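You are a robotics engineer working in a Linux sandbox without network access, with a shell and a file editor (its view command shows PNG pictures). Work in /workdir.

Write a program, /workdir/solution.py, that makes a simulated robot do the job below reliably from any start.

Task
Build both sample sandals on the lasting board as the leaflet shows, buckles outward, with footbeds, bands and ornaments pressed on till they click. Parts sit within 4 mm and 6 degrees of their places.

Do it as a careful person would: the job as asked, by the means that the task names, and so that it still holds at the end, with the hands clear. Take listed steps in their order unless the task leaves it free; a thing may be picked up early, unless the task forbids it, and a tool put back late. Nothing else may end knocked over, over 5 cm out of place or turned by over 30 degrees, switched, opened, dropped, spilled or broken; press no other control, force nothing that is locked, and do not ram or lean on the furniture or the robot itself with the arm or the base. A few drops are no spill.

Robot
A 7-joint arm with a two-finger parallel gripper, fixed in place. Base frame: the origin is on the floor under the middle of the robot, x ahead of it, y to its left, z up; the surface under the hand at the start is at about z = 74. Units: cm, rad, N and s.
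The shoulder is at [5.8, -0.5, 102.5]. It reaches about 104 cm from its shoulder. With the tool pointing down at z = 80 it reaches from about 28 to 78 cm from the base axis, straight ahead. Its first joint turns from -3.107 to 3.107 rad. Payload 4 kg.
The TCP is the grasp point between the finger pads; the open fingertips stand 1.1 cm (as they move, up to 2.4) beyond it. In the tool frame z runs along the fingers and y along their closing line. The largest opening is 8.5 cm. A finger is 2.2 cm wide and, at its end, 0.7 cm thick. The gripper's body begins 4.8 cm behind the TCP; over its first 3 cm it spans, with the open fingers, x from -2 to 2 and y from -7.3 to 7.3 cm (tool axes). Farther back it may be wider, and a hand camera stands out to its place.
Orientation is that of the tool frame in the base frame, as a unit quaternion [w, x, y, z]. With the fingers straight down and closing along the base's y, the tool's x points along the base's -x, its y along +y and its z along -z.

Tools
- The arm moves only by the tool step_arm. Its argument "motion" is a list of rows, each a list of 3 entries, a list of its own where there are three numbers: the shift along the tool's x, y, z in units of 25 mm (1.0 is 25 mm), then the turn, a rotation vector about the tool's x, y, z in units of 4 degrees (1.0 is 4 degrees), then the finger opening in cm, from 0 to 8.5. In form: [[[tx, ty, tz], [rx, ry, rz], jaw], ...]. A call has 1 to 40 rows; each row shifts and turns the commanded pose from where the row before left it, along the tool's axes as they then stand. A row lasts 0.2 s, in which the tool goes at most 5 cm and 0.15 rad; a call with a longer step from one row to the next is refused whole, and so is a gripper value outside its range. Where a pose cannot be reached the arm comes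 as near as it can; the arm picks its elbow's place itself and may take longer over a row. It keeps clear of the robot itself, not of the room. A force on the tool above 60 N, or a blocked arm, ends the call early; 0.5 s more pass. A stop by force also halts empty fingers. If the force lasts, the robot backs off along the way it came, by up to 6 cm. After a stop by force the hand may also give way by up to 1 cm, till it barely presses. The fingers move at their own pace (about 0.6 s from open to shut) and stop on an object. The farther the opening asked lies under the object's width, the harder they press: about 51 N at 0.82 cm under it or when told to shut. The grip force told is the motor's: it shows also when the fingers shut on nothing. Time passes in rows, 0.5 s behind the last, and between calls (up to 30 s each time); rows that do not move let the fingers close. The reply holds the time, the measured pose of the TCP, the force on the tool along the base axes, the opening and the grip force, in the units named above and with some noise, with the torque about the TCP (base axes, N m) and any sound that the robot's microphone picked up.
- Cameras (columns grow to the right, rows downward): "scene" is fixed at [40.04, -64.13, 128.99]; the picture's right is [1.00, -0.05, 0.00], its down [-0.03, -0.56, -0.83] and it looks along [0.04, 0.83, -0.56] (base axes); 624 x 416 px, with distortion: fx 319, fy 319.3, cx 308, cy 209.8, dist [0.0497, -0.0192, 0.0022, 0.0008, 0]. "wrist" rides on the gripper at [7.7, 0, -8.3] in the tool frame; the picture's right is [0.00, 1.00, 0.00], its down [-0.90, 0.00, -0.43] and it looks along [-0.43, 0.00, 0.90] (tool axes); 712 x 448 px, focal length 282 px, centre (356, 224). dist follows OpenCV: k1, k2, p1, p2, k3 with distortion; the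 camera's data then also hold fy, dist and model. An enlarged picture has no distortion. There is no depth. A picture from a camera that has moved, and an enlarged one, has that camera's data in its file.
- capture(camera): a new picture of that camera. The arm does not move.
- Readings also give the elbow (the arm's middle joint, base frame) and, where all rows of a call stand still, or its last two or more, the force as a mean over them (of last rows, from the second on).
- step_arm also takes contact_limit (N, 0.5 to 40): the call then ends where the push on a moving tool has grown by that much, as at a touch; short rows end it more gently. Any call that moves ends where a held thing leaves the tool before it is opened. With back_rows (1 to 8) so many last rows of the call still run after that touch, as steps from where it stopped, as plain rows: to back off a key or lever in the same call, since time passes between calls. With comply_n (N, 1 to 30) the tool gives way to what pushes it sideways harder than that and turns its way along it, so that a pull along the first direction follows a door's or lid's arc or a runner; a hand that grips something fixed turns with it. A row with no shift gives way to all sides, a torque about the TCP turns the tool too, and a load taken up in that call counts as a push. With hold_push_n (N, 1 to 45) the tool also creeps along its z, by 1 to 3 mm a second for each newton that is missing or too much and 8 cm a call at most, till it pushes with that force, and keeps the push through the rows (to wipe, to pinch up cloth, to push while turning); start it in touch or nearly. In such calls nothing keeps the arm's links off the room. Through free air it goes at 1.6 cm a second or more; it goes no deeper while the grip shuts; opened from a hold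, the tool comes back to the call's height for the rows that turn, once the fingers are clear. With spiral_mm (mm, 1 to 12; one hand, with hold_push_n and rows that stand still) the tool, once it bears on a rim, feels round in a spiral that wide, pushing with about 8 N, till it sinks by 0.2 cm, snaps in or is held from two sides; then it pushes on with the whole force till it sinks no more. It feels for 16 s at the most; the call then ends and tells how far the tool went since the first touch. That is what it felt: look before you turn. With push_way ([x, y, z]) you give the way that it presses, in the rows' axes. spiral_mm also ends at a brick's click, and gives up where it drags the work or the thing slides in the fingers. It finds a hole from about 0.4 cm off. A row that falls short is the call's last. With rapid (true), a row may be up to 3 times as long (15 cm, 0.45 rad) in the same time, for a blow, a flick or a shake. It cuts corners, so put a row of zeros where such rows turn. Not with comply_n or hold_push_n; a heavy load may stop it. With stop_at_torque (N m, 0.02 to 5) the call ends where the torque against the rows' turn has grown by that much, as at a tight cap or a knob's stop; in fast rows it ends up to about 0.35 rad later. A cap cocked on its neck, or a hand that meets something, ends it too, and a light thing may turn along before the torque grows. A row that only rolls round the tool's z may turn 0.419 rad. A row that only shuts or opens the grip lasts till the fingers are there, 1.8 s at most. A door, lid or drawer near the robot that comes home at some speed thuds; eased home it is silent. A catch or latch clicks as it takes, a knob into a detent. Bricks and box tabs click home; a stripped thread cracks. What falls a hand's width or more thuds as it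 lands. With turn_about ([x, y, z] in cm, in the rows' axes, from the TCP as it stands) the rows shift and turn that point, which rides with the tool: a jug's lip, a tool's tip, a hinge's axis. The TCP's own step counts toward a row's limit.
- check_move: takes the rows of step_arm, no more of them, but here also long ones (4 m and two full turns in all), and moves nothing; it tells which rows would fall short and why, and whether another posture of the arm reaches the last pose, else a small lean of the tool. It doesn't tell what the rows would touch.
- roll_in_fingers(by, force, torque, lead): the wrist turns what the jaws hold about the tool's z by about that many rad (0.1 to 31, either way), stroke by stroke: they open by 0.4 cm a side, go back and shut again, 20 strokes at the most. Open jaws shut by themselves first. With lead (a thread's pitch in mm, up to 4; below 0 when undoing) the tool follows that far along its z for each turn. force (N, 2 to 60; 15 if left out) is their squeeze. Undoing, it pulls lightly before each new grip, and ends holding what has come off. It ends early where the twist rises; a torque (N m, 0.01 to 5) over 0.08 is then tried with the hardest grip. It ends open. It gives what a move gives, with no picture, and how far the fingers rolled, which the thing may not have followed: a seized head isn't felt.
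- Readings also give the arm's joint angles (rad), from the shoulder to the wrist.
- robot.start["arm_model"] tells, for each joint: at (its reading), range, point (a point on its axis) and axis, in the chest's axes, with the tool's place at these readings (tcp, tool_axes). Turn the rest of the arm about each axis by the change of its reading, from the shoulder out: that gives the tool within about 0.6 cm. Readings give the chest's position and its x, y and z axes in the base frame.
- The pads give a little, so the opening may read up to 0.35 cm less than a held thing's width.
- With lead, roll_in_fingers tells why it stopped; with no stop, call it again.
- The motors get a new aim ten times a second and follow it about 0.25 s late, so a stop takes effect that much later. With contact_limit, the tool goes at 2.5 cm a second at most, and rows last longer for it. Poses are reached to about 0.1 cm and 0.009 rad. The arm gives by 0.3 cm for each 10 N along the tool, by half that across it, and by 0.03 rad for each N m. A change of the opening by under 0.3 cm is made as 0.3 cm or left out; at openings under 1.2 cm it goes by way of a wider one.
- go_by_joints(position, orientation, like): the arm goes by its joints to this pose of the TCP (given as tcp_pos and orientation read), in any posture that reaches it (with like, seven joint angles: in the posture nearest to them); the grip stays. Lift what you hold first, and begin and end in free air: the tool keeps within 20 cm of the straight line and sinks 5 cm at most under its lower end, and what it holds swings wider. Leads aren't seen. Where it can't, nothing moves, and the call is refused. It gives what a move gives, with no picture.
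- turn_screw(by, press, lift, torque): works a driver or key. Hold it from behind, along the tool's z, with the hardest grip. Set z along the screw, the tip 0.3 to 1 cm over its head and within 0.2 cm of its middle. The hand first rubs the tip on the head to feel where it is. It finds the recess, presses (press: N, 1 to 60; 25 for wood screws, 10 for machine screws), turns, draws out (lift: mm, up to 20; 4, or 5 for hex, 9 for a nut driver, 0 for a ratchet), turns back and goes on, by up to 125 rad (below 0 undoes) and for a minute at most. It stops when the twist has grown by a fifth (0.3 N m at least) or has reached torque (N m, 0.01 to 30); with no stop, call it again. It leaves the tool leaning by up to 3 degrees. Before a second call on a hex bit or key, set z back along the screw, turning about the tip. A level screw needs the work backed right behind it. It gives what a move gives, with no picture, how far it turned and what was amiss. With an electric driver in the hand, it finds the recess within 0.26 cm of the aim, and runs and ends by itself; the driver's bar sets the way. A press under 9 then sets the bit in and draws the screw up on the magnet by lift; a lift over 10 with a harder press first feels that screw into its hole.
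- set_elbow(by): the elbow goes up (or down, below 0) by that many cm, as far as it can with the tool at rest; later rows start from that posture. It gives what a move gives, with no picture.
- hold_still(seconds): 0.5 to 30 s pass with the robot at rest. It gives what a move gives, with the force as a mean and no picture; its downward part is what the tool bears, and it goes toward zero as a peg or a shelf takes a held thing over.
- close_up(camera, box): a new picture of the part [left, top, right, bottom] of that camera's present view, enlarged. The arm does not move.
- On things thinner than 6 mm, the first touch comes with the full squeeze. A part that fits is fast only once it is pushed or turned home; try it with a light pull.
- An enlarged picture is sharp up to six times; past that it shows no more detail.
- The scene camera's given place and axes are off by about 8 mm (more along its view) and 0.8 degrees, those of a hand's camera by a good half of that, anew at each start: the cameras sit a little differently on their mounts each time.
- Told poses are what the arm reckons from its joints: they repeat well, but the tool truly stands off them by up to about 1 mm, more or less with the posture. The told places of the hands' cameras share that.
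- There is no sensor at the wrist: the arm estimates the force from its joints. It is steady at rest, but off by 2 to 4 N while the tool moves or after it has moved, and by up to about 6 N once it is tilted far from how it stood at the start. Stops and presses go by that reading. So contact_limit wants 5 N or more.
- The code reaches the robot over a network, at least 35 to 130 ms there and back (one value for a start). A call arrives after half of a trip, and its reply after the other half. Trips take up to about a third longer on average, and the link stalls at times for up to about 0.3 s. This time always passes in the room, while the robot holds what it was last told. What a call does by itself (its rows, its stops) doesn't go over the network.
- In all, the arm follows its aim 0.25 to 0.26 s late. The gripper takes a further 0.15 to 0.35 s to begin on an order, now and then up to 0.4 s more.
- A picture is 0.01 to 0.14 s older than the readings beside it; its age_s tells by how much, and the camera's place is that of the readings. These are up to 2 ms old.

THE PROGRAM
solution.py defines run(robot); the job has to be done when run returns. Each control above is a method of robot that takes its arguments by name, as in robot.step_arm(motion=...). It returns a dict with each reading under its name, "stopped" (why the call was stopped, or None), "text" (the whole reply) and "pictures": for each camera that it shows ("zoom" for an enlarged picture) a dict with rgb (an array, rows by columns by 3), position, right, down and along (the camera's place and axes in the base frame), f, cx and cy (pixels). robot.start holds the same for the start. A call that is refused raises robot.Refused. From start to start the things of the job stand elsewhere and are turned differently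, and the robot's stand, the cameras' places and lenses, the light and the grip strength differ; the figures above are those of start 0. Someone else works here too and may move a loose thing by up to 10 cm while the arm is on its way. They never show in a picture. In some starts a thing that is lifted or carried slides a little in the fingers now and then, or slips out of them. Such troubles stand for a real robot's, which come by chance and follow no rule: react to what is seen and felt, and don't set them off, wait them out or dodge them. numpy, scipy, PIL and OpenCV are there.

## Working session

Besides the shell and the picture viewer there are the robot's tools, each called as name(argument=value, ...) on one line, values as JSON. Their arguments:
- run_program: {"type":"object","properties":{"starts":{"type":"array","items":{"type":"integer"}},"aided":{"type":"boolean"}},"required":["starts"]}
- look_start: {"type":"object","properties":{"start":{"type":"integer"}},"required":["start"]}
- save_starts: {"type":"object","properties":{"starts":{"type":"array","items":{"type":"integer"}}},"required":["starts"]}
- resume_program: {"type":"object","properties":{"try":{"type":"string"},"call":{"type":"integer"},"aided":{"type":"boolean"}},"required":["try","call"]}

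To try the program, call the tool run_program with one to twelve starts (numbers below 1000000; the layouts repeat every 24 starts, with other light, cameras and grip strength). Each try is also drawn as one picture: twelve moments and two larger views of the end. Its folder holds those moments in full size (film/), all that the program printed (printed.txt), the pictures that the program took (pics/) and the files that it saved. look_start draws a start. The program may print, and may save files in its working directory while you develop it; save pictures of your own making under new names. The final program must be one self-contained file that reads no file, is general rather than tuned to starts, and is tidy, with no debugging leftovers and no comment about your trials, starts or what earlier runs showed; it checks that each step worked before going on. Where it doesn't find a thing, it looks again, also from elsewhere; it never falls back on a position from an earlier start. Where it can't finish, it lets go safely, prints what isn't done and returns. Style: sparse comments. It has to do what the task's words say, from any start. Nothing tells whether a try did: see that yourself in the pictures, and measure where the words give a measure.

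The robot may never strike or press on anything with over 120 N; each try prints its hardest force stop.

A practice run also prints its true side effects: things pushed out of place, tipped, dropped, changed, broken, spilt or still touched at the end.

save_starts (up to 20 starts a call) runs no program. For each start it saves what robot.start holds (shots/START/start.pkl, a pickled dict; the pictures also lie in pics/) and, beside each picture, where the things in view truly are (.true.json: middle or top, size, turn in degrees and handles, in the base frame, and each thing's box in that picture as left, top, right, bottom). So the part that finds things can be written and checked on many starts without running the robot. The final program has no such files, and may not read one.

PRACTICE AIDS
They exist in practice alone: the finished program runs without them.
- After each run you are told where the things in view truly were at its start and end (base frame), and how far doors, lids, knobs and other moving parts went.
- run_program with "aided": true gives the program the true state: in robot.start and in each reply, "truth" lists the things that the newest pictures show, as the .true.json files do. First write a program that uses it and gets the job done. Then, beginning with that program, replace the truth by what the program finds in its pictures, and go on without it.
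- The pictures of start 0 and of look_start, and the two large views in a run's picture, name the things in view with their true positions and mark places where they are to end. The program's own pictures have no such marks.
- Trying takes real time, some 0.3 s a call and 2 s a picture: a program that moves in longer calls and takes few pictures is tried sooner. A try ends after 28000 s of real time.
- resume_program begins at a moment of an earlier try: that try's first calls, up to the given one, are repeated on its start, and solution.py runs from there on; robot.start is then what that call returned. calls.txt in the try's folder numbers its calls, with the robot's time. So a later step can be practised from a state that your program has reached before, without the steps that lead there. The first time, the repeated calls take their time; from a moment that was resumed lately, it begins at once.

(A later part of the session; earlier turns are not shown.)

```bash
cd /workdir && cat src/i_bench.py
```

```text
# ---------------------------------------------------------------- the bench

LEAFLET_BEFORE_BOARD = 20.8
LAST_HEIGHT, TALLEST = 8.0, 27.0
SWING = 0.45


def patch(T, xs, ys):
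    """Points over a rectangle of the plane of T."""
    return apply(T, grid(np.linspace(*xs, 5), np.linspace(*ys, 5), (0,)))


def clumps(points, size):
    """Splits points into groups no bigger than size."""
    while len(points) > 15:
        end = points[np.linalg.norm(points - points.mean(0), axis=1).argmax()]
        near = np.linalg.norm(points - end, axis=1) < size
        yield points[near]
        points = points[~near]


def narrow_end(points):
    """The heading in which a long patch of centred points tapers."""
    axis = np.linalg.eigh(points.T @ points)[1][:, -1]
    return heading(axis * np.sum((points @ axis) ** 3))


class Bench:
    """Keeps track of what lies where, and moves the arm between it."""

    def __init__(self, robot):
        self.arm = Arm(robot)
        self.eyes = Eyes(self.arm)
        self.camera = np.array(robot.start['pictures']['scene']['position'])
        self.parts, self.board_shape, self.last_shape = make_parts(), board_shape(), last_shape()
        self.small_parts = [part for part in self.parts if part.kind not in THICKNESS]
        self.board = self.leaflet = self.table = self.edge = None
        self.lasts, self.trail = [], []
        self.in_hand = self.held = self.grasp = self.width = self.picked_at = None
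        self.grip_seen = False

    def room(self, without=None):
        if self.edge is None:
            return Room(self.camera, self.leaflet, TABLE + (TALLEST if self.leaflet is None else LAST_HEIGHT))
        room = Room(self.camera, self.leaflet)
        room.heights[drawn([(hull_of((self.edge[:, None] + circle(12)).reshape(-1, 2)) + EXTENT) / CELL],
                           room.heights.shape) == 0] = TABLE + TALLEST
        room.add(self.board_shape, self.board)
        for place in self.lasts:
            room.add(self.last_shape, shift(z=1) @ place, 1.0)
        for part in self.parts:
            if part not in (without, self.in_hand) and part.pose is not None:
                room.add(part.shape, part.pose)
        return room

    def load(self):
        """Points of the held part in the tool frame; until it has been seen, a sole may have swung either way."""
        if self.in_hand is None:
            return None
        swings = (-SWING, 0, SWING) if self.in_hand.kind in THICKNESS and not self.grip_seen else (0,)
        pinch = shift(z=fingertip(self.arm.gap))
        return np.vstack([apply(pinch @ pose(turn(Y, swing)) @ inv(pinch) @ self.held, self.in_hand.points)
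                          for swing in swings])

    def go(self, target):
        arm = self.arm
        for joints in self.room().route(arm.joints, joints_for(target)[0], arm.gap, self.load(), self.trail[-2:]):
            self.trail.append(arm.joints)
            if arm.swing(joints):
                raise Trouble(f'the arm stopped on its way: {arm.stopped}')

    def look_at(self, points, distance, **wishes):
        self.go(self.eyes.viewpoint(self.room(), points, distance, **wishes))
        return self.eyes.look(points)

    def chart(self, view, middle, half, scale):
        return Chart(view, Room(self.camera, self.leaflet), self.table, np.r_[middle[:2], TABLE + 1], half, scale)

    def find_board(self):
        self.arm.glide(shift(z=max(2, TABLE + TALLEST + 9 - self.arm.tool[2, 3])) @ self.arm.tool, OPEN)
        start = heading(self.arm.tool[:3, 3] - SHOULDER)
        ways = np.r_[np.clip(start, -2.4, 0.6), np.arange(1.2, -2.8, -0.5)]
        for way in [ways[0], *sorted(ways[1:], key=lambda other: abs(other - start))]:
            with contextlib.suppress(Trouble):
                view = self.look_at(patch(planar(*SHOULDER[:2], way), (45, 80), (-40, 40)), 48, yaw=way)
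                self.table = table_tint([view])
                self.board = spot_board(self.chart(view, view.camera[:3, 3], 60, 2), self.board_shape)
                if self.board is not None:
                    self.board = planar(*self.board[:2, 3], heading(self.board[:, 0]))
                    return
        raise Trouble('the lasting board was not found')

    def find_leaflet(self, views):
        """Searches for the leaflet's edges ever more widely before the board, if need be from other sides."""
        shape, before_board = leaflet_shape(), self.board @ shift(-LEAFLET_BEFORE_BOARD)
        for _ in range(3):
            best = None, 0
            for play, angle in ((1.5, 0.03), (5, 0.12), (11, 0.25)):
                with contextlib.suppress(Trouble):
                    best = max(best, fit_level(views, shape, before_board, play, angle), key=lambda found: found[1])
                if best[1] > 0.7:
                    break
            log('leaflet', show(best[0]), round(best[1], 2))  #DEV
            if best[1] > 0.5:
                self.leaflet = best[0]
                return
            views = [self.look_at(patch(self.board, (-32, 8), (-26, 26)), 52, avoid=views)]
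        raise Trouble('the leaflet was not found')

    def calibrate(self, views):
        for yaw, distance in ((0, 24), (1.6, 27), (-1.6, 27), (2.5, 30)):
            views.append(self.look_at(patch(self.board @ shift(z=BOARD_TOP), (-13, 13), (-11, 11)), distance,
                                      yaw=heading(self.board[:, 0]) + yaw))
        for play in (1.5, 0.25):
            fits = [fit_any_height(view, self.board_shape, self.board, play) for view in views]
            good = [(view, place) for view, (place, share) in zip(views, fits) if share > 0.6]
            if len(good) < 3:
                raise Trouble('the lasting board was not seen well enough')
            self.board = self.eyes.calibrate([view for view, _ in good], self.board_shape, [place for _, place in good])
            for view in views:
                view.camera = view.told @ self.eyes.correction

    def carry_along(self, move, side=None):
        """Notes that one sandal, or else the board with both, is seen to have moved."""
        for part in self.parts:
            if part.done and side in (None, part.side):
                part.pose = move @ part.pose
        if side is None:
            self.board = move @ self.board

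    def check_board(self):
        """Looks whether the board has been pushed; returns the view."""
        view = self.look_at(patch(self.board, (-18, 22), (-20, 20)), 42)
        for play, angle in ((0.5, 0.02), (4, 0.15), (11, 0.4)):
            place, share = fit_level([view], self.board_shape, self.board, play, angle, self.around(None))
            log('board', tw(inv(self.board) @ place), round(share, 2))  #DEV
            if share > 0.6:
                if apart(place, self.board)[0] > 0.3 or apart(place, self.board)[1] > 0.02:
                    self.carry_along(place @ inv(self.board))
                break
        return view

    def overview(self, across):
        return self.look_at(patch(self.board, (-40, 26), (across - 21, across + 21)), 48)

    def get_bearings(self):
        self.find_board()
        middle = self.look_at(patch(self.board, (-26, 14), (-24, 24)), 48)
        self.find_leaflet([middle])
        sides = [self.overview(across) for across in (-38, 38)]
        self.calibrate([middle])
        views = [middle, *sides]
        for view in views:
            view.camera = view.told @ self.eyes.correction
        self.find_leaflet(views)
        self.map_table(views)
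        self.sweep(views)
        checkpoint(self, 'survey')  #DEV

    def survey(self):
        if self.edge is not None: return  #DEV
        for tries_left in (2, 1, 0):
            try:
                return self.get_bearings()
            except Trouble:
                if not tries_left:
                    raise

    def map_table(self, views):
        """Finds the table's outline and the lasts on it."""
        charts = [self.chart(view, self.board[:3, 3], 80, 3) for view in views]
        bare = shrunk(np.any([chart.plain for chart in charts], 0), 1)
        table = max(charts[0].blobs(swollen(bare, 8 * self.eyes.hard_light), 100), key=np.sum)
        self.edge = hull_of(charts[0].points[bare & table])
        found = []
        for chart in charts:
            yellow = chart.seen & (chart.colours[..., 2] < -0.75) & (chart.colours[..., 1] > 0) & self.on_table(chart)
            for blob in chart.blobs(yellow, 30):
                middle = chart.points[blob].mean(0)
                poses = [planar(*middle[:2], narrow_end(chart.points[blob] - middle) + yaw)
                         for yaw in np.radians(range(-18, 19, 6))]
                found.append(chart.matches(blob, self.last_shape.hulls, poses, 1.0)[0])
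        self.lasts = []
        for _, place in sorted(found, key=lambda match: -match[0]):
            if all(apart(place, other)[0] > 7 for other in self.lasts):
                self.lasts.append(place)

    def on_table(self, chart):
        return drawn([(self.edge - chart.origin) * chart.scale - 0.5], chart.seen.shape) > 0

    def unexplained(self, chart, margin):
        """Where the chart shows the table, or something on it that is not yet known."""
        known = chart.mask(self.board_shape.hulls, self.board)
        for place in self.lasts:
            known |= swollen(chart.mask(self.last_shape.hulls, place), 0.4 * chart.scale)
        for part in self.parts:
            if part.pose is not None:
                known |= chart.mask(part.shape.hulls, part.pose)
        return chart.seen & self.on_table(chart) & ~swollen(known, margin * chart.scale)

    def lost(self, kinds):
        return [part for part in self.parts if part.pose is None and part.kind in kinds]

    def sweep(self, views, wanted=None):
        """Searches the views, and then the parts of the table that have been seen least, until no part is lost."""
        spots = grid(np.arange(-110, 110, 3.0), np.arange(-110, 110, 3.0), (TABLE + 1,))
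        room = self.room()
        inside = drawn([(self.edge + EXTENT) / CELL], room.heights.shape)[tuple(cells(spots).T[::-1])] > 0
        spots = spots[inside & (room.to_leaflet(spots) > 1) & (np.linalg.norm(spots - SHOULDER, axis=1) < 106)]
        near = np.linalg.norm(spots[:, None] - spots, axis=2) < 17
        doubt, fresh, tried = np.ones(len(spots)), views, []
        for _ in range(8):
            self.search(fresh)
            for view in fresh:
                if wanted and (wanted.pose is None or wanted.upset):
                    self.retrieve(wanted, view, tried)
            if all(part.pose is not None for part in self.parts):
                return
            for view in fresh:
                doubt[np.all([in_sight(view, room, spots + way) for way in grid((-2, 2), (-2, 2), (0,))], 0)] *= 0.1
            chosen = near[(near @ doubt).argmax()]
            chosen = chosen & (doubt > 0.5 * doubt[chosen].max())
            doubt[chosen] *= 0.5
            views, fresh = [*views], []
            with contextlib.suppress(Trouble):
                fresh.append(self.look_at(spots[chosen], 40, avoid=views))
            views += fresh

    def search(self, views):
        """Finds the lost parts that the views show, going closer for the small ones."""
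        charts = [self.chart(view, view.camera[:3, 3], 1.2 * (view.camera[2, 3] - TABLE), 2.5) for view in views]
        for part in self.lost(THICKNESS):
            part.pose = max((spot_sole(chart, self.unexplained(chart, 0), part) for chart in charts),
                            key=lambda found: found[0], default=(0, None))[1]
        places = []
        for view in views:
            chart = self.chart(view, view.camera[:3, 3], 1.1 * (view.camera[2, 3] - TABLE), 5)
            odd = self.unexplained(chart, 0.7) & ~chart.bare & shrunk(self.on_table(chart), 4)
            for blob in chart.blobs(swollen(odd, 1), 2.5, 70):
                for points in clumps(chart.points[blob & odd], 8.5):
                    place = (points.min(0) + points.max(0)) / 2
                    places.append((unit(view.camera[:3, 3] - place)[2], place, points))
        left = []
        for _, place, points in sorted(places, key=lambda found: -found[0]):
            if all(np.linalg.norm(place - other) > 2.5 for other, _ in left):
                left.append((place, points))
        while left and self.lost([*BANDS, *ORNAMENTS]):
            place, points = left.pop(np.argmin([np.linalg.norm(other - self.arm.tool[:3, 3]) for other, _ in left]))
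            if not self.accounted_for(points):
                with contextlib.suppress(Trouble):
                    self.examine(place, np.linalg.norm(points - place, axis=1).max() + 2.5)

    def accounted_for(self, points):
        known = [apply(part.pose, part.points) for part in self.small_parts if part.pose is not None]
        return bool(known) and (KDTree(np.vstack(known)[:, :2]).query(points[:, :2])[0] < 1.5).mean() > 0.8

    def examine(self, place, radius):
        """Looks closely at a place and notes the small parts there."""
        self.go(self.eyes.viewpoint(self.hands_high(), patch(shift(*place), *[(-radius, radius)] * 2), 27))
        chart = self.chart(self.eyes.look(patch(shift(*place), *[(-radius, radius)] * 2)), place, radius + 1, 10)
        for _ in range(3):
            evidence = self.unexplained(chart, 0.1) & ~chart.bare
            blobs = chart.blobs(swollen(self.unexplained(chart, 0.5) & evidence, 2), 3.5)
            middles = [(chart.points[blob].min(0) + chart.points[blob].max(0)) / 2 for blob in blobs]
            for middle in sorted(middles, key=lambda other: np.linalg.norm(other - place)):
                if np.linalg.norm(middle - place) < radius - 1.5:
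                    part, T, share = identify(chart, evidence, middle, self.small_parts)
                    log('identify', part and part.name, show(T), round(share, 2))  #DEV
                    if part is not None and not part.done and (part.pose is None or share > 0.72):
                        part.pose, part.upset = T, part.upset and share < 0.9
                        break
            else:
                return

    def clues(self, view, part, middle, half, scale):
        things = [(self.board_shape, self.board, BOARD_TINT), *((self.last_shape, T, LAST_TINT) for T in self.lasts)]
        things += [(other.shape, other.pose, tint_of(other if other.kind in THICKNESS else part))
                   for other in self.parts if other.pose is not None and other is not part]
        chart = self.chart(view, middle, half, scale)
        chart.seen &= self.on_table(chart)
        return Clues(chart, part, things)

    def retrieve(self, part, view, tried):
        """Looks from several sides at what may be the part in the view, however and on whatever that lies."""
        eye = view.camera[:3, 3]
        peaks = self.clues(view, part, eye, 1.1 * (eye[2] - TABLE), 6).peaks()
        peaks.sort(key=lambda peak: -peak[1] * np.exp(-np.linalg.norm(peak[0] - eye) / 40))
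        log('peaks', *[(p[:2].round(1).tolist(), round(float(d), 2)) for p, d in peaks[:6]])  #DEV
        limit = len(tried) + 4
        for place, _ in peaks:
            if len(tried) < limit and all(np.linalg.norm(place - other) > 3 for other in tried):
                tried.append(place)
                with contextlib.suppress(Trouble):
                    part.pose, part.upset = self.study(part, place), False
                    return

    def study(self, part, place, seat=None):
        """The pose of a part that may lie any way round near the place. On its seat it need not stand out."""
        radius, clues = part.size / 2 + 3.5, []
        while len(clues) < 4:
            area = patch(shift(*place[:2], self.ground().height(place) + 1), *[(-radius, radius)] * 2)
            self.go(self.eyes.viewpoint(self.hands_high(), area, 20 + radius, avoid=[c.chart.view for c in clues]))
            clues.append(self.clues(self.eyes.look(area), part, place, radius + 4, 12))
            if len(clues) == 1 and seat is None:
                peaks = [peak for peak in clues[0].peaks() if np.linalg.norm(peak[0] - place) < radius]
                if not peaks:
                    raise Trouble('nothing like it is there')
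                place = max(peaks, key=lambda peak: peak[1])[0]
        ground = self.ground(part)
        if seat is None:
            guesses = likely_poses(clues, ground, part, meeting_point(clues, ground, part, place))
        else:
            above_seat = apply(seat, part.shape.points.mean(0)) + part.depth * Z
            guesses = [seat, *likely_poses(clues, ground, part, above_seat)]
        found, share = spot_fallen([c.chart.view for c in clues], ground, part, guesses, self.around(part))
        log('study', part.name, place.round(2).tolist(), [c.chart.view.call for c in clues], show(found), round(share, 2))  #DEV
        checkpoint(self, 'study')  #DEV
        if share < 0.58:
            raise Trouble('it is something else')
        return found

    def around(self, part):
        """The parts already on the sandals, which may hide this one."""
        return [(other.shape, other.pose) for other in self.parts if other.done and other is not part]

    def ground(self, without=None):
        """What a part can lie on: the table, the board and the soles, each a little smaller than it is."""
        room = Room(self.camera)
        room.add(self.board_shape, self.board, 0)
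        for part in self.parts:
            if part.kind in THICKNESS and part.pose is not None and part is not without:
                room.add(part.shape, part.pose, 0)
        room.heights = cv2.erode(room.heights, np.ones((5, 5)))
        return room

    def hands_high(self):
        """The room as it is while some parts may stand anywhere."""
        room = self.room()
        room.heights[room.heights < TABLE + TALLEST] += 6
        return room
```

```bash
cd /workdir && cat src/h_find.py; cat tmp/mc2.py; cat tmp/mc.py; cat tmp/l2.py
```

```text
# ---------------------------------------------------------------- finding things
# Colours are (lightness, greenness, blueness) on a log scale, less those of the table.

TINTS = {'outsole': [(-0.42, -0.19, -0.54), (-0.67, -0.15, -0.05)],
         'midsole': [(0.06, -0.07, -0.62), (0.6, -0.15, -0.06)],
         'footbed': [(0.14, -0.1, -0.57), (0.44, -0.11, -0.16)],
         'band': [(-0.49, -0.42, -0.58), (-0.48, -0.19, 0.31)],
         'concho': [(-0.45, 0.07, -0.89), (-0.12, -0.15, -0.02)],
         'flower': [(0.51, -0.14, -0.05), (0.19, 0.09, -0.95)]}
BOARD_TINT, RECESS_TINT, LAST_TINT = (0.3, -0.15, 0.03), (-0.25, -0.14, 0.19), (0.2, 0.15, -1.1)
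PALE = 0.4  # lighter things may be overexposed and show no colour


def tint_of(part):
    return TINTS[part.kind.split()[-1]][part.side == RIGHT]


def tints(rgb, grain=1):
    log = np.log(rgb + 6 * grain ** 0.7)
    red, green, blue = np.moveaxis(log, -1, 0)
    return np.stack([log.mean(-1), green - (red + blue) / 2, blue - red], -1)


def tint_gap(colours, tint):
    return np.linalg.norm(np.subtract(colours, tint) / (0.25, 0.04, 0.08), axis=-1)


def table_tint(views):
    colours = np.vstack([tints(view.rgb[::3, ::3]).reshape(-1, 3) for view in views])
    green = (colours[:, 1] > 0.09) & (np.abs(colours[:, 2] + 0.15) < 0.55) & (colours[:, 0] > 3.7)
    if green.mean() < 0.02:
        raise Trouble('the table is not in view')
    return np.median(colours[green], 0)


def in_sight(view, room, points):
    """Which points the view shows, steeply enough and clear of the leaflet."""
    rays = view.camera[:3, 3] - points
    seen = view.shows(points) & (unit(rays)[..., 2] > 0.5)
    for share in np.linspace(0, 1, 30):
        seen &= room.to_leaflet(points + share * rays) > 1.0
    return seen


class Chart:
    """A view redrawn on a level plane around a point."""

    def __init__(self, view, room, table, middle, half, scale):
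        self.view, self.scale, self.z, self.origin = view, scale, middle[2], middle[:2] - half
        count = 4 * int(half * scale / 2)
        self.points = self.places(grid(np.arange(count), np.arange(count))[:, ::-1]).reshape(count, count, 3)
        seen = in_sight(view, room, self.points[2::4, 2::4])
        self.seen = cv2.resize(seen.astype(np.float32), (count, count)) > 0.99
        rgb = view.sample(view.project(self.points))
        self.colours, self.glare = tints(rgb, view.grain) - table, (rgb.max(-1) > 245) & (rgb.min(-1) > 200)
        _, green, blue = np.moveaxis(self.colours, -1, 0)
        self.bare = self.seen & (green > -0.06) & (blue > -0.3) & (blue < 0.15)
        self.readings, self.shaded = [self.colours], view.grain < 1
        if self.shaded:
            self.even_out()
        else:
            if self.bare.sum() > 20 * scale ** 2:
                self.colours[..., 0] -= np.percentile(self.colours[self.bare, 0], 60)
            self.plain = self.bare & (np.abs(self.colours[..., 0]) < 0.6)

    def even_out(self):
        """Tells bare table in deep shadows, which take on the hue of what is near, and takes these shadows out."""
        light, green, blue = np.moveaxis(self.colours, -1, 0)
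        around = cv2.medianBlur(np.clip(170 + 50 * light, 0, 255).astype(np.uint8), int(5 * self.scale) | 1) / 50 - 3.4
        shade, least_green = self.seen & (light < -0.8), np.interp(light, (-2, -1.4), (-0.13, -0.07))
        self.bare[shade] = ((green > least_green) & (blue > -0.7) & (light < around + 0.4))[shade]
        self.plain = shrunk(self.bare & (cv2.blur(green, (3, 3)) > -0.06), 1)
        weight = self.plain * np.exp(2 * light)
        sums = np.dstack([self.colours * weight[..., None], weight]).astype(np.float32)
        sums = sum(cv2.GaussianBlur(sums, (0, 0), reach * self.scale) / reach ** 5 for reach in (1, 3))
        self.colours = self.colours - sums[..., :3] / (sums[..., 3:] + 1e-9)
        self.readings += [self.colours, self.colours * (1, 0.75, 0.7)]  # dim colours come out deeper

    def places(self, pixels):
        return np.c_[self.origin + (pixels + 0.5) / self.scale, np.full(len(pixels), self.z)]

    def pixels(self, points):
        """Where the camera sees points on the plane."""
        eye = self.view.camera[:3, 3]
        flat = eye + (points - eye) * (self.z - eye[2]) / np.minimum(points[..., 2:] - eye[2], -1)
        return (flat[..., :2] - self.origin) * self.scale - 0.5

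    def like(self, tint, slack=1):
        gap = tint_gap(self.readings, tint).min(0) * ~(self.glare & (tint[0] > PALE))
        return np.clip(2.5 - gap / slack, 0, 1) * (self.seen & ~self.bare)

    def outlines(self, hulls, T):
        faces = []
        for hull in hulls:
            low, high = (self.pixels(apply(T, ring)) for ring in hull)
            faces += [low, high, *np.stack([low, high, np.roll(high, 1, 0), np.roll(low, 1, 0)], 1)]
        return faces

    def mask(self, hulls, T):
        return drawn(self.outlines(hulls, T), self.seen.shape) > 0

    def blobs(self, mask, least, most=np.inf):
        """The pixels of each patch whose area lies in the given range."""
        _, labels, stats, _ = cv2.connectedComponentsWithStats(mask.astype(np.uint8))
        areas = stats[:, cv2.CC_STAT_AREA] / self.scale ** 2
        return [labels == k for k in range(1, len(areas)) if least < areas[k] < most]

    def matches(self, evidence, hulls, poses, rim, within=None):
        """For each pose: how well the outline can be slid onto the evidence, and the pose that gives."""
        found = []
        for T in poses:
            outlines = self.outlines(hulls, T)
            corners = np.vstack(outlines)
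            low = np.floor(corners.min(0) - rim * self.scale - 1)
            size = np.ceil(corners.max(0) + rim * self.scale + 2 - low).astype(int)
            inside = drawn([outline - low for outline in outlines], size[::-1])
            around = swollen(drawn([hull_of(corners - low)], size[::-1]), rim * self.scale)
            hit, near = (cv2.filter2D(evidence.astype(np.float32), -1, kernel.astype(np.float32),
                                      borderType=cv2.BORDER_CONSTANT) for kernel in (inside, around))
            score = 2 * hit / (inside.sum() + near) * (1 if within is None else within)
            at = np.unravel_index(score.argmax(), score.shape)[::-1]
            found.append((score.max(), shift(*(at - size // 2 - low) / self.scale) @ T))
        return sorted(found, key=lambda match: -match[0])


def fit_level(views, shape, guess, play, angle, others=()):
    """Like fit, for a thing that can only slide and turn on a level surface."""
    level = pose(guess[:3, :3].T, shape.points.mean(0))
    return fit(views, shape, guess, [play, play, 0.02, 0.001, 0.001, angle], level, others)


def fit_any_height(view, shape, guess, play):
    """Like fit_level, with a camera whose place along its view is not yet known."""
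    best, ray = (guess, 0), unit(guess[:3, 3] - view.camera[:3, 3])
    for depth in (0, 0.7, -0.7, 1.4, -1.4, 2.1, -2.1):
        with contextlib.suppress(Trouble):
            found = fit([view], shape, shift(*depth * ray) @ guess, [play, play, 0.5, 0.01, 0.01, 0.045 * play])
            best = max(best, found, key=lambda other: other[1])
        if best[1] > 0.9:
            break
    return best


def spot_board(chart, shape):
    """The board's pose if the chart shows it."""
    hulls = [[np.c_[outline, np.full(len(outline), BOARD_TOP)]] * 2 for outline in recesses()]
    poses = [planar(*chart.view.camera[:2, 3], yaw) for yaw in np.radians(range(0, 360, 5))]
    fits = []
    for score, T in chart.matches(chart.like(RECESS_TINT), hulls, poses, 1.0)[:1]:
        if score > 0.5:
            fits = [fit_any_height(chart.view, shape, T @ planar(0, 0, yaw, 0), 1.5) for yaw in (0, np.pi)]
    T, share = max(fits, key=lambda found: found[1], default=(None, 0))
    return T if share > 0.45 else None


def spot_sole(chart, free, part):
    """How well the chart shows the sole, and where."""
    evidence = chart.like(tint_of(part), 2 if chart.shaded else 1) * free
    poses = [planar(*chart.view.camera[:2, 3], yaw) for yaw in np.radians(range(0, 360, 6))]
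    for _ in range(3):
        if evidence.sum() < 70 * chart.scale ** 2:
            break
        score, guess = chart.matches(evidence, part.shape.hulls[:1], poses, 0.6)[0]
        if score < 0.65:
            break
        with contextlib.suppress(Trouble):
            T, share = max((fit_level([chart.view], part.shape, guess @ planar(0, 0, yaw, 0), 1.2, 0.08)
                            for yaw in (0, np.pi)), key=lambda found: found[1])
            if share > 0.5 and sole_kind(chart, part, T) == part.kind:
                return score + share, T
        evidence = evidence * ~chart.mask(part.shape.hulls, guess)
    return 0, None


def sole_kind(chart, part, T):
    """Which sole of the part's outline lies at T: the outsole is told by its colour, the others by holes or slots."""
    colour = np.median(chart.colours[chart.mask(part.shape.hulls, T) & chart.seen], 0)
    if min(THICKNESS, key=lambda kind: tint_gap(colour, TINTS[kind][part.side == RIGHT])) == 'outsole':
        return 'outsole'
    holes = darkness(chart.view, [(x, 0) for x in PEGS], T)
    slots = darkness(chart.view, [(x, part.side * y + leg) for x, y, half, _, _ in BANDS.values()
                                  for leg in (-half, half)], T)
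    return 'midsole' if holes > slots else 'footbed'


def darkness(view, holes, T):
    """How much darker than the rest of its top a sole is where there would be holes."""
    points = apply(T, np.c_[holes, np.full(len(holes), 0.9)][:, None] + grid((0, 1.9), (0,), (0,)))
    light = tints(view.sample(view.project(points)))[view.shows(points).all(1), :, 0]
    return np.median(light[:, 1] - light[:, 0]) if len(light) else 0


def buckle_righted(view, part, T):
    """The pose T of a part; for a buckle band turned half round if the buckle shows on the other leg."""
    if part.kind != 'buckle band':
        return T
    other = T @ pose(HALF_TURN)
    this_leg, other_leg = (support([view], part.shape, place, marks=True) for place in (T, other))
    log('buckle', round(this_leg, 2), round(other_leg, 2))  #DEV
    return other if other_leg > this_leg + 0.1 else T


def identify(chart, evidence, place, parts):
    """Which of the small parts lies at the place, how, and how well that fits."""
    within = np.linalg.norm(chart.points - place, axis=-1) < 3.5
    guesses, fits = [], []
    # In hard light a band tints its own shadow.
    readings = [evidence, evidence & (chart.colours[..., 0] > -1)][:1 + chart.shaded]
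    for part, evidence in itertools.product({part.kind: part for part in parts}.values(), readings):
        for rest in part.rests[:3 if part.kind in BANDS else 1]:
            span = 360 // len(part.symmetries) if rest[2, 2] > 0.9 else 360
            poses = [planar(*place[:2], yaw) @ rest for yaw in np.radians(range(0, span, 10))]
            guesses.append((*chart.matches(evidence, part.shape.hulls, poses, 0.7, within)[0], part))
    for score, guess, part in guesses:
        if score > max(0.5, max(other[0] for other in guesses) - 0.2):
            with contextlib.suppress(Trouble):
                T, share = fit_level([chart.view], part.shape, guess, 0.4, 0.15)
                trim = support([chart.view], part.shape, T, marks=True) if part.kind in BANDS else 0.5
                fits += [(score + 2 * share + 0.4 * trim, T, share, part.kind, part.shape)] * int(share > 0.4)
    if not fits:
        return None, None, 0
    _, T, share, kind, shape = max(fits, key=lambda found: found[0])
    blue = np.median(chart.colours[chart.mask(shape.hulls, T), 2])
    side = LEFT if {'concho': blue < -0.35, 'flower': blue > -0.45}.get(kind, blue < -0.02) else RIGHT
    return next((part for part in parts if (part.kind, part.side) == (kind, side)), None), T, share
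exec(open('tmp/mc.py').read().split("N=int")[0])
R=[r for r in pickle.load(open('tmp/mc0.pkl','rb')) if r[4].startswith('noway') and r[5]==0]
for r in R:
    b=bench(r[0]); b.lasts=[l if abs((heading((inv(b.board)@l)[:,0])+np.pi/2+np.pi)%(2*np.pi)-np.pi)<1 else l@planar(0,0,np.pi,0) for l in b.lasts]
    part=next(p for p in b.parts if p.name==r[3]); part.pose=r[8]; room=b.room(part); here=free_costs(room,part,part.pose); g=here.argmin()
    if np.isinf(here[g]): print('nograsp'); continue
    load=apply(inv(part.grasps[g]),part.points); gap=max(part.widths[g]-.5,0)
    home=joints_for(pose(pointing_down(heading(b.board[:3,3])),b.board[:3,3]+25*Z))[0]
    tools=np.array([shift(z=h)@part.pose@part.grasps[g] for h in (0,3,RISE)]); j=joints_for(tools)[0]
    t=time.time(); res=[]
    for rm,a,c,gp,ld in ((b.room(),home,j[-1],opening(part.widths[g]),None),(room,j[-1],home,gap,load)):
        try: res.append(len(rm.route(a,c,gp,ld)))
        except Trouble: res.append('STUCK')
    print(r[0][9:],r[3],r[6],j[-1].round(1),'arm',room.arm_clearance(j).round(1),'hand',*[x.round(1) for x in room.hand_clearance(tools,gap,load)],res,round(time.time()-t,1))
exec(open('dev.py').read())
from multiprocessing import Pool
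import collections
def bench(run):
    c=pickle.load(open(rdir(run)+'/cks.pkl','rb'))
    for k in sorted(c):
        d=pickle.loads(c[k])
        if sum(d['done'])==6: return light(run,k)
def sample(b,part,rng):
    room=b.room(part); clear=elbow_room(room,b.edge)
    while 1:
        xy=apply(b.board,np.r_[rng.uniform(-40,-10),rng.uniform(-42,42),0])
        rest=part.rests[rng.integers(1,len(part.rests))] if part.kind in BANDS else part.rests[0]
        T=planar(*xy[:2],rng.uniform(0,6.3))@rest
        P=apply(T,part.points); m=clear[tuple(cells(P).T[::-1])].min()
        near=min(room.to_leaflet(P).min(), *[np.linalg.norm(apply(l,b.last_shape.points)[:,None,:2]-P[::6,:2],axis=2).min() for l in b.lasts])
        if m>0.1 and near<5 or (0.1<room.to_leaflet(P).min()<2 and (room.height(P)<TABLE+.1).all()): return T
def simulate(room,part,tool,way):
    # the finger sweeps along way and carries the part from the first contact, sliding along obstacles
    T=part.pose; n=int(np.linalg.norm(way)/0.2); u=unit(way)
    F=apply(tool,hand_points(PRESS_GAP)[0]); F=F[F[:,2]<apply(T,part.points)[:,2].max()+.05]
    if not len(F): return T
    H=hull_of(F).astype('float32')
    for k in range(1,n+1):
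        P=apply(T,part.shape.points)
        q=(P[::3]-u*0.2*k)[:,:2]
        if any(cv2.pointPolygonTest(H,(float(x),float(y)),False)>=0 for x,y in q):
            Q=P+0.2*u
            if room.to_leaflet(Q).min()>0.05 and (room.height(Q)<TABLE+1.5).all(): T=shift(*0.2*u)@T
    return T
def job(a):
    run,seed=a; b=bench(run); rng=np.random.default_rng(seed)
    b.lasts=[l if abs((heading((inv(b.board)@l)[:,0])+np.pi/2+np.pi)%(2*np.pi)-np.pi)<1 else l@planar(0,0,np.pi,0) for l in b.lasts]
    out=[]
    for i in range(N):
        part=b.parts[rng.integers(6,16)]; old=part.pose; part.pose=T0=sample(b,part,rng); part.shoves=0
        room=b.room(part); res=None
        for n in range(7):
            here=free_costs(room,part,part.pose)
            if np.isfinite(here).any(): break
            try:
                drag=plan_drag(room,part,np.zeros(len(here)),b.edge,np.inf) if part.kind in ORNAMENTS else None
                if drag is not None: tool,way=drag; part.pose=shift(*way)@part.pose
                else: tool,way=plan_shove(room,part); part.shoves+=1; part.pose=simulate(room,part,tool,way)
            except Trouble: res='noshove'; break
            try:
                home=joints_for(pose(pointing_down(heading(b.board[:3,3])),b.board[:3,3]+25*Z))[0]
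                b.room().route(home,joints_for(shift(z=RISE)@tool)[0],PRESS_GAP); b.room().route(joints_for(shift(*way+RISE*Z)@tool)[0],home,OPEN)
            except Trouble: res='shoveroute'; break
        else: res='endless'
        if res is None:
            res='ok'; g=here.argmin(); tool=shift(z=RISE)@part.pose@part.grasps[g]; load=apply(inv(part.grasps[g]),part.points)
            home=joints_for(pose(pointing_down(heading(b.board[:3,3])),b.board[:3,3]+25*Z))[0]
            try: b.room().route(home,joints_for(tool)[0],opening(part.widths[g]))
            except Trouble: res='noway in'
            try: room.route(joints_for(tool)[0],home,max(part.widths[g]-.5,0),load)
            except Trouble: res='noway out' if res=='ok' else 'noway both'
        out.append((run,seed,i,part.name,res,n,(inv(b.board)@T0)[:2,3].round(1).tolist(),T0[:2,3].round(0).tolist(),T0)); part.pose=old
    return out
N=int(sys.argv[1]) if len(sys.argv)>1 else 10
if __name__=='__main__':
    runs=[r[5:] for r in sorted(glob.glob('runs/05[67]_start*'))]
    t=time.time()
    with Pool(2) as Q: R=sum(Q.map(job,[(r,k) for k,r in enumerate(runs)]),[])
    pickle.dump(R,open('tmp/mc.pkl','wb'))
    for kind in ('band','orn'):
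        print(kind,sorted(collections.Counter((r[4],r[5]) for r in R if ('band' in r[3])==(kind=='band')).items()))
    print(time.time()-t)
exec(open('dev.py').read())
bad=0;n=0
for r in sorted(glob.glob('runs/04[5-9]*')+glob.glob('runs/05*')+glob.glob('runs/06*')):
    if not os.path.exists(r+'/cks.pkl'): continue
    c=pickle.load(open(r+'/cks.pkl','rb')); d=pickle.loads(c[min(c)])
    rel=[inv(d['board'])@l for l in d['lasts']]
    s=[(*T[:2,3].round(0).tolist(),round(np.degrees(heading(T[:,0])))) for T in rel]
    wrong=len(s)!=2 or any(abs(x[2]+90)>10 for x in s); n+=1; bad+=wrong
    st=int(r.split('start')[1].split('_')[0])
    if wrong: print(r[5:],st%24,s)
print(bad,n)
```

```bash
cd /workdir && cat src/g_eyes.py; cat dev.py; cat tmp/l1.py; cat tmp/dbg.py; grep -n "def last_shape" -A22 src/d_parts.py
```

```text
# ---------------------------------------------------------------- taking pictures

EXPOSURES = 12


def dark_share(picture):
    return (np.max(picture['rgb'], -1) < 14).mean()


class Eyes:
    """The wrist camera: where to look from, and how it really sits on the hand."""

    def __init__(self, arm):
        self.arm, self.correction = arm, np.eye(4)
        self.hard_light = dark_share(arm.robot.start['pictures']['scene']) > 0.12
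        self.lens = arm.robot.start['pictures']['wrist']
        self.size = np.array(self.lens['rgb'].shape[1::-1])
        self.mount = inv(arm.tool) @ told_camera(self.lens)

    def pixels(self, points):
        """Where points, given in the tool frame, appear in the whole picture."""
        q = apply(inv(self.mount @ self.correction), points)
        return self.lens['f'] * q[..., :2] / np.maximum(q[..., 2:], 0.1) + [self.lens['cx'], self.lens['cy']]

    def misses(self, points):
        """Which points, given in the tool frame, are out of the picture or behind the hand."""
        pixels = self.pixels(points)
        outside = ((pixels < 10) | (pixels > self.size - 10)).any(-1)
        return outside | behind_hand(self.mount[:3, 3], points, self.arm.gap)

    def look(self, points=None):
        """A picture from here, enlarged on the points if there are any."""
        zoom = 1
        if points is not None:
            pixels = np.clip(self.pixels(apply(inv(self.arm.tool), points)), 0, self.size)
            low, high = pixels.min(0), pixels.max(0)
            zoom = min(5, *(self.size / (high - low + 1)))
        box = None
        if zoom >= 1.1:
            half = self.size / zoom / 2
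            middle = np.clip((low + high) / 2, half, self.size - half)
            box = np.round(np.r_[middle - half, middle + half]).astype(int).tolist()
        pictures = [self.shoot(box)]
        # What lies in deep shadow drowns in the grain of a single picture.
        if self.hard_light and dark_share(pictures[0]) > 0.03:
            pictures += [self.shoot(box) for _ in range(EXPOSURES - 1)]
        # The arm steers by its own reading of the TCP, but the picture tells its axes more finely.
        tool = pose((told_camera(pictures[-1]) @ inv(self.mount))[:3, :3], self.arm.tool[:3, 3])
        return View(pictures, tool, self.mount, self.correction, self.arm.gap)

    def shoot(self, box):
        if box is None:
            return self.arm.robot.capture(camera='wrist')['pictures']['wrist']
        return self.arm.robot.close_up(camera='wrist', box=box)['pictures']['zoom']

    def viewpoint(self, room, points, distance, yaw=None, avoid=()):
        """A tool pose that shows the points from about that distance and, as far as may be, from above."""
        middle, mount = (points.min(0) + points.max(0)) / 2, self.mount
        yaws, pitch, row, far = grid(np.radians(range(0, 360, 15)), np.radians(range(-30, 51, 10)),
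                                     (-0.45, -0.25, 0.0), (1, 1.25, 1.6)).T
        R = pointing_down(yaws, pitch)
        rays = (R @ mount[:3, :3] @ unit(np.c_[0 * row, row, 1 + 0 * row])[..., None])[..., 0]
        eyes = middle - distance * far[:, None] * rays
        tools = pose(R, eyes - R @ mount[:3, 3])
        joints, slack = joints_for(tools)
        keep = (slack > 0) & (rays[:, 2] < -0.6)
        tools, joints, rays, eyes, yaws, far = (a[keep] for a in (tools, joints, rays, eyes, yaws, far))
        hidden = self.misses((points - tools[:, None, :3, 3]) @ tools[:, :3, :3])
        for share in (0.1, 0.2, 0.35, 0.5, 0.7):
            hidden |= room.to_leaflet(points + share * (eyes[:, None] - points)) <= 0
        cost = (10 * hidden.mean(1) + 4 * (1 + rays[:, 2]) + 1.5 * (far - 1)
                + 0.15 * np.abs(joints - self.arm.joints).max(1))
        if yaw is not None:
            cost += 1 - np.cos(yaws - yaw)
        for view in avoid:
            cost += 3 * np.exp(-np.linalg.norm(eyes - view.camera[:3, 3], axis=1) / 6)
        for some in np.array_split(np.argsort(cost), len(cost) // 100 + 1):
            good = some[room.allows(tools[some], self.arm.gap, over=2.0, beside=2.2)]
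            if len(good):
                return tools[good[0]]
        raise Trouble('there is no place to look from')

    def calibrate(self, views, shape, places):
        """Finds the camera's correction from views of one thing on the table; returns that thing's pose."""
        seen = [Edges(view, shape, place, 0.15) for view, place in zip(views, places)]
        found = [e.found(np.zeros(len(e.index)), 1.5) for e in seen]

        def misses(v):
            parts = [(e.moved(planar(*v[6:]), e.view.told @ twist(v[:6])) - target) * np.sqrt(weight) / e.scale
                     for e, (target, weight) in zip(seen, found)]
            return np.concatenate(parts + [0.1 * v[:3], 5 * v[3:6]])

        guess = np.r_[np.zeros(6), places[0][:2, 3], heading(places[0][:, 0])]
        v = least_squares(misses, guess, loss='soft_l1', f_scale=0.05).x
        self.correction = twist(v[:6])
        for view in views:
            view.camera = view.told @ self.correction
        return planar(*v[6:])
import json,glob,os,sys,pickle,time,numpy as np,cv2
for f in sorted(glob.glob('/workdir/src/*.py')): exec(compile(open(f).read(),f,'exec'))
np.set_printoptions(precision=3,suppress=True,linewidth=160)
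def save(ims,cols=2,sc=1,f='/workdir/tmp/a.png'):
    ims=[cv2.resize(np.ascontiguousarray(i if i.ndim==3 else np.dstack([i]*3)).astype('uint8'),None,fx=sc,fy=sc,interpolation=cv2.INTER_AREA) for i in ims]
    h=max(i.shape[0] for i in ims); w=max(i.shape[1] for i in ims); M=np.zeros(((len(ims)+cols-1)//cols*h,cols*w,3),'uint8')
    for k,i in enumerate(ims): M[k//cols*h:k//cols*h+i.shape[0],k%cols*w:k%cols*w+i.shape[1]]=i
    cv2.imwrite(f,np.ascontiguousarray(M[:,:,::-1]))
def overlay(v,items,k=1):
    im=cv2.resize(np.ascontiguousarray((255*(np.clip(v.rgb,0,255)/255.)**.75).astype('uint8')),None,fx=k,fy=k,interpolation=cv2.INTER_CUBIC)
    for it in items:
        shape,T=it[:2]
        try: e=Edges(v,shape,T,.1,it[2] if len(it)>2 else ())
        except Trouble: continue
        t,w=e.found(np.zeros(len(e.index)),1.5); hit=(np.abs(t)<max(1.2,.04*e.scale))&(w>.03)
        for p,h in zip(e.pixels,hit): cv2.circle(im,tuple(np.round((p*k-.5)*16).astype(int)),16,(0,255,0) if h else (255,0,255),-1,cv2.LINE_AA,4)
    return im
from dev_kin import CAM
def loadview(run,n,E=np.eye(4),gap=8.5):
    f=[x for x in glob.glob(f'/workdir/runs/{run}*/pics/{n:03d}_*.png') if 'scene' not in x][0]
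    c=json.load(open(f[:-3]+'json')); c['rgb']=cv2.imread(f)[:,:,::-1]
    return View([c],told_camera(c)@inv(CAM),CAM,E,gap)
def rdir(run): return sorted(glob.glob(f'/workdir/runs/{run}*'),key=len)[0]
def state(run):
    d=pickle.load(open(rdir(run)+'/state.pkl','rb')); V=[]
    for x in d['views']:
        v=View.__new__(View); v.grain=1; v.__dict__.update(x); v.rgb=v.rgb.astype('float32'); V.append(v)
    d['views']=V; return d
class Fake:
    class Refused(Exception): pass
    def __init__(s,n): s.start=pickle.load(open(f'/workdir/shots/{n%24}/start.pkl','rb'))
def bench_of(run,cls=None):
    d=state(run); n=int(rdir(run).split('start')[1].split('_')[0]); b=(cls or Bench)(Fake(n))
    for k in 'board leaflet table edge lasts camera'.split(): setattr(b,k,d[k])
    b.eyes.correction=d['correction']; b.eyes.mount=d['mount'] if 'mount' in d else d['mounts'][0]; b.arm.joints=d['joints']
    for p,T,dn in zip(b.parts,d['poses'],d['done']): p.pose=T; p.done=dn
    b.views=d['views']; b.n=n
    if b.lasts and np.shape(b.lasts[0])!=(4,4): b.map_table(b.views[1:4])
    return b
def truth(n):
    T={}
    for c in ['scene','wrist']:
        for t in json.load(open(f'/workdir/shots/{n%24}/pics/000_{c}.true.json'))['things']: T[(t['name'],tuple(t['centre']))]=t
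    return list(T.values())
def check(b):
    out=[]
    for p in b.parts:
        if p.pose is None: out.append(p.name+' LOST'); continue
        c=apply(p.pose,(p.points.min(0)+p.points.max(0))/2)
        ts=[t for t in truth(b.n) if (p.name==t['name'] if p.kind in THICKNESS else p.kind in t['name'])]
        if not ts: out.append(p.name+' ?'); continue
        t=min(ts,key=lambda t:np.linalg.norm(c-t['centre'])); per=360 if p.kind in THICKNESS else 180 if p.kind in BANDS else 45 if p.kind=='flower' else 1e-3
        dy=(np.degrees(heading(p.pose[:,1]))-t['yaw']+per/2)%per-per/2; e=c-t['centre']
        out.append(f"{p.side:+d}{p.kind[:3]}({e[0]:.1f},{e[1]:.1f},{dy:.0f})")
    return ' '.join(out)
def log(*a): pass
def show(T): return ''
def tw(T): return ''
def checkpoint(*a): pass
def from_ck(run,call,cls):
    b=bench_of(run,cls); d=pickle.loads(pickle.load(open(rdir(run)+'/cks.pkl','rb'))[call])
    for k in 'board leaflet table edge lasts camera'.split(): setattr(b,k,d[k])
    b.eyes.correction=d['correction']; b.eyes.mount=d['mount'] if 'mount' in d else d['mounts'][0]; b.arm.joints=d['joints']; b.arm.aim=b.arm.tool=d['aim']
    for p,T,dn in zip(b.parts,d['poses'],d['done']): p.pose=T; p.done=dn
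    b.V={v.call:v for v in b.views}
    return b
def roomimg(b,mid,half=30,part=None,k=3):
    room=b.room(part); a=cells(np.array(mid)-half); n=int(2*half/CELL); H=room.heights[a[1]:a[1]+n,a[0]:a[0]+n]
    P=np.c_[(grid(np.arange(n),np.arange(n))[:,::-1]+a)*CELL-EXTENT,np.full(n*n,TABLE+.1)]
    im=np.dstack([np.clip((H-TABLE)*25+30,0,255)]*3); im[(room.to_leaflet(P)<=0).reshape(n,n)]=(200,100,0)
    return cv2.resize(im[::-1].astype('uint8'),None,fx=k,fy=k,interpolation=cv2.INTER_NEAREST)
def light(run,call,cls=None):
    b=(cls or Builder)(Fake(int(run.split('start')[1]))); d=pickle.loads(pickle.load(open(rdir(run)+'/cks.pkl','rb'))[call])
    for k in 'board leaflet table edge lasts camera'.split(): setattr(b,k,d[k])
    b.eyes.correction,b.eyes.mount,b.arm.joints=d['correction'],d['mount'],d['joints']; b.arm.aim=b.arm.tool=d['aim']
    for p,T,dn in zip(b.parts,d['poses'],d['done']): p.pose=T; p.done=dn
    return b
def peak():
    import resource; return resource.getrusage(resource.RUSAGE_SELF).ru_maxrss//1000
exec(open('dev.py').read())
d=state('060_start1007'); V={v.call:v for v in d['views']}
sh=last_shape()
ims=[]
for c in (7,9,422,426,428,473):
    if c in V:
        v=V[c]; im=np.ascontiguousarray(np.clip(v.rgb,0,255).astype('uint8'))
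        for T in d['lasts']:
            for low,high in sh.hulls:
                cv2.polylines(im,[np.round(v.project(apply(T,high))).astype(np.int32)],True,(255,0,255),1)
        ims.append(im)
save(ims,2)
print([ (v.call) for v in d['views'][:8]])


import pickle, base64, time as _time
VIEWS, CALLS, LAST, LOG = [], [0], [0], open('log.txt', 'w')
def log(*a):
    print(f'[{CALLS[0]}]', *a, file=LOG, flush=True)
def show(T):
    return 'None' if T is None else f'({T[0,3]:.2f},{T[1,3]:.2f},{T[2,3]:.2f} y{np.degrees(heading(T[:,1])):.1f} t{np.degrees(np.arccos(np.clip(T[2,2],-1,1))):.1f})'
def tw(T):
    v = untwist(T); return '[%.2f %.2f %.2f | %.1f %.1f %.1f]' % (*v[:3], *np.degrees(v[3:]))
class Proxy:
    def __init__(s, robot):
        s.r, s.start, s.Refused = robot, robot.start, robot.Refused
    def __getattr__(s, name):
        def call(**k):
            if name == 'go_by_joints': log('    swing', np.round(LAST[0], 2).tolist(), '->', np.round(k['like'], 2).tolist(), np.round(k['position'], 1).tolist())
            try: out = getattr(s.r, name)(**k)
            except s.r.Refused as e:
                log(name, 'REFUSED', e); raise
            CALLS[0] += 1
            LAST[0] = out.get('joint angles', LAST[0])
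            if name in ('step_arm', 'hold_still') or out['stopped']:
                extra = [l for l in out['text'].split('\n') if l.split(':')[0] not in ('time','tcp_pos','orientation','contact_force','moment','finger_gap','finger_force','joint angles','elbow','chest position','chest axes')]
                log('   ', name, len(k.get('motion', [])), {a: (np.round(b, 2).tolist()) for a, b in k.items() if a not in ('motion','like','position','orientation')} or '', out['tcp_pos'], 'F', out['contact_force'], 'gap', out['finger_gap'], out['finger_force'], out['stopped'] or '', *extra)
            return out
        return call
_look = Eyes.look
def look(self, points=None):
    v = _look(self, points); v.call = CALLS[0]; log('view', len(VIEWS)); VIEWS.append(dict(v.__dict__, rgb=v.rgb.round().astype(np.uint8) if v.grain==1 else v.rgb.astype(np.float16))); return v
Eyes.look = look
def brief(b):
    return dict(board=b.board, leaflet=b.leaflet, table=b.table, edge=b.edge, lasts=b.lasts, camera=b.camera, correction=b.eyes.correction, mount=b.eyes.mount,
                poses=[p.pose for p in b.parts], done=[p.done for p in b.parts], joints=b.arm.joints, aim=b.arm.aim, jaw=b.arm.jaw, call=CALLS[0])
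def dump(b, name='state.pkl'):
    pickle.dump(dict(brief(b), views=VIEWS), open(name, 'wb'))
CKS = {}
def checkpoint(b, why=''):
    CKS[CALLS[0]] = pickle.dumps(brief(b)); pickle.dump(CKS, open('cks.pkl', 'wb')); log('CHECKPOINT', why)
def begin(robot, cls):
    r = Proxy(robot)
    if 'RESUME' not in globals(): return cls(r)
    d = min((pickle.loads(base64.b64decode(x)) for x in RESUME), key=lambda d: np.abs(d['joints'] - robot.start['joint angles']).max()); CALLS[0] = d['call']
    r.start = dict(r.hold_still(seconds=0.5), pictures=r.capture(camera='wrist')['pictures']); r.start['pictures']['scene'] = dict(r.capture(camera='scene')['pictures']['scene'], position=d['camera'])
    b = cls(r)
    for k in 'board leaflet table edge lasts'.split(): setattr(b, k, d[k])
    b.eyes.correction, b.eyes.mount, b.arm.aim, b.arm.jaw = d['correction'], d['mount'], d['aim'], d['jaw']
    for p, T, dn in zip(b.parts, d['poses'], d['done']): p.pose, p.done, p.upset = T, dn, T is None
    return b
38:def last_shape():
39-    shape = Shape()
40-    layers = (0, (0.98, 0.85), 1.2), (0.4, (0.92, 0.72), 2.6), (3.8, (0.61, 0.48), 4.3), (6.5, (0.35, 0.3), 6.6)
41-    for middle, scale, top in layers:
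42-        shape.add_prism(sided(SOLE[::2] * scale + [middle, 0], LEFT), 0, top, 2.0)
43-    return shape
44-
45-
46-def recesses():
47-    return [sided(grown(SOLE, 0.17) + [0, SANDAL_Y], side) for side in (LEFT, RIGHT)]
48-
49-
50-def board_shape():
51-    shape = Shape()
52-    shape.add_prism(rounded(24.8, 20.84, 1.0), 0, BOARD_TOP, 0.5)
53-    for outline in recesses():
54-        shape.add_mark(outline, BOARD_TOP, 0.5)
55-    return shape
56-
57-
58-def add_slots(shape, band, side, z, step):
59-    x, y, half, _, breadth = BANDS[band]
60-    for leg in (-half, half):
```

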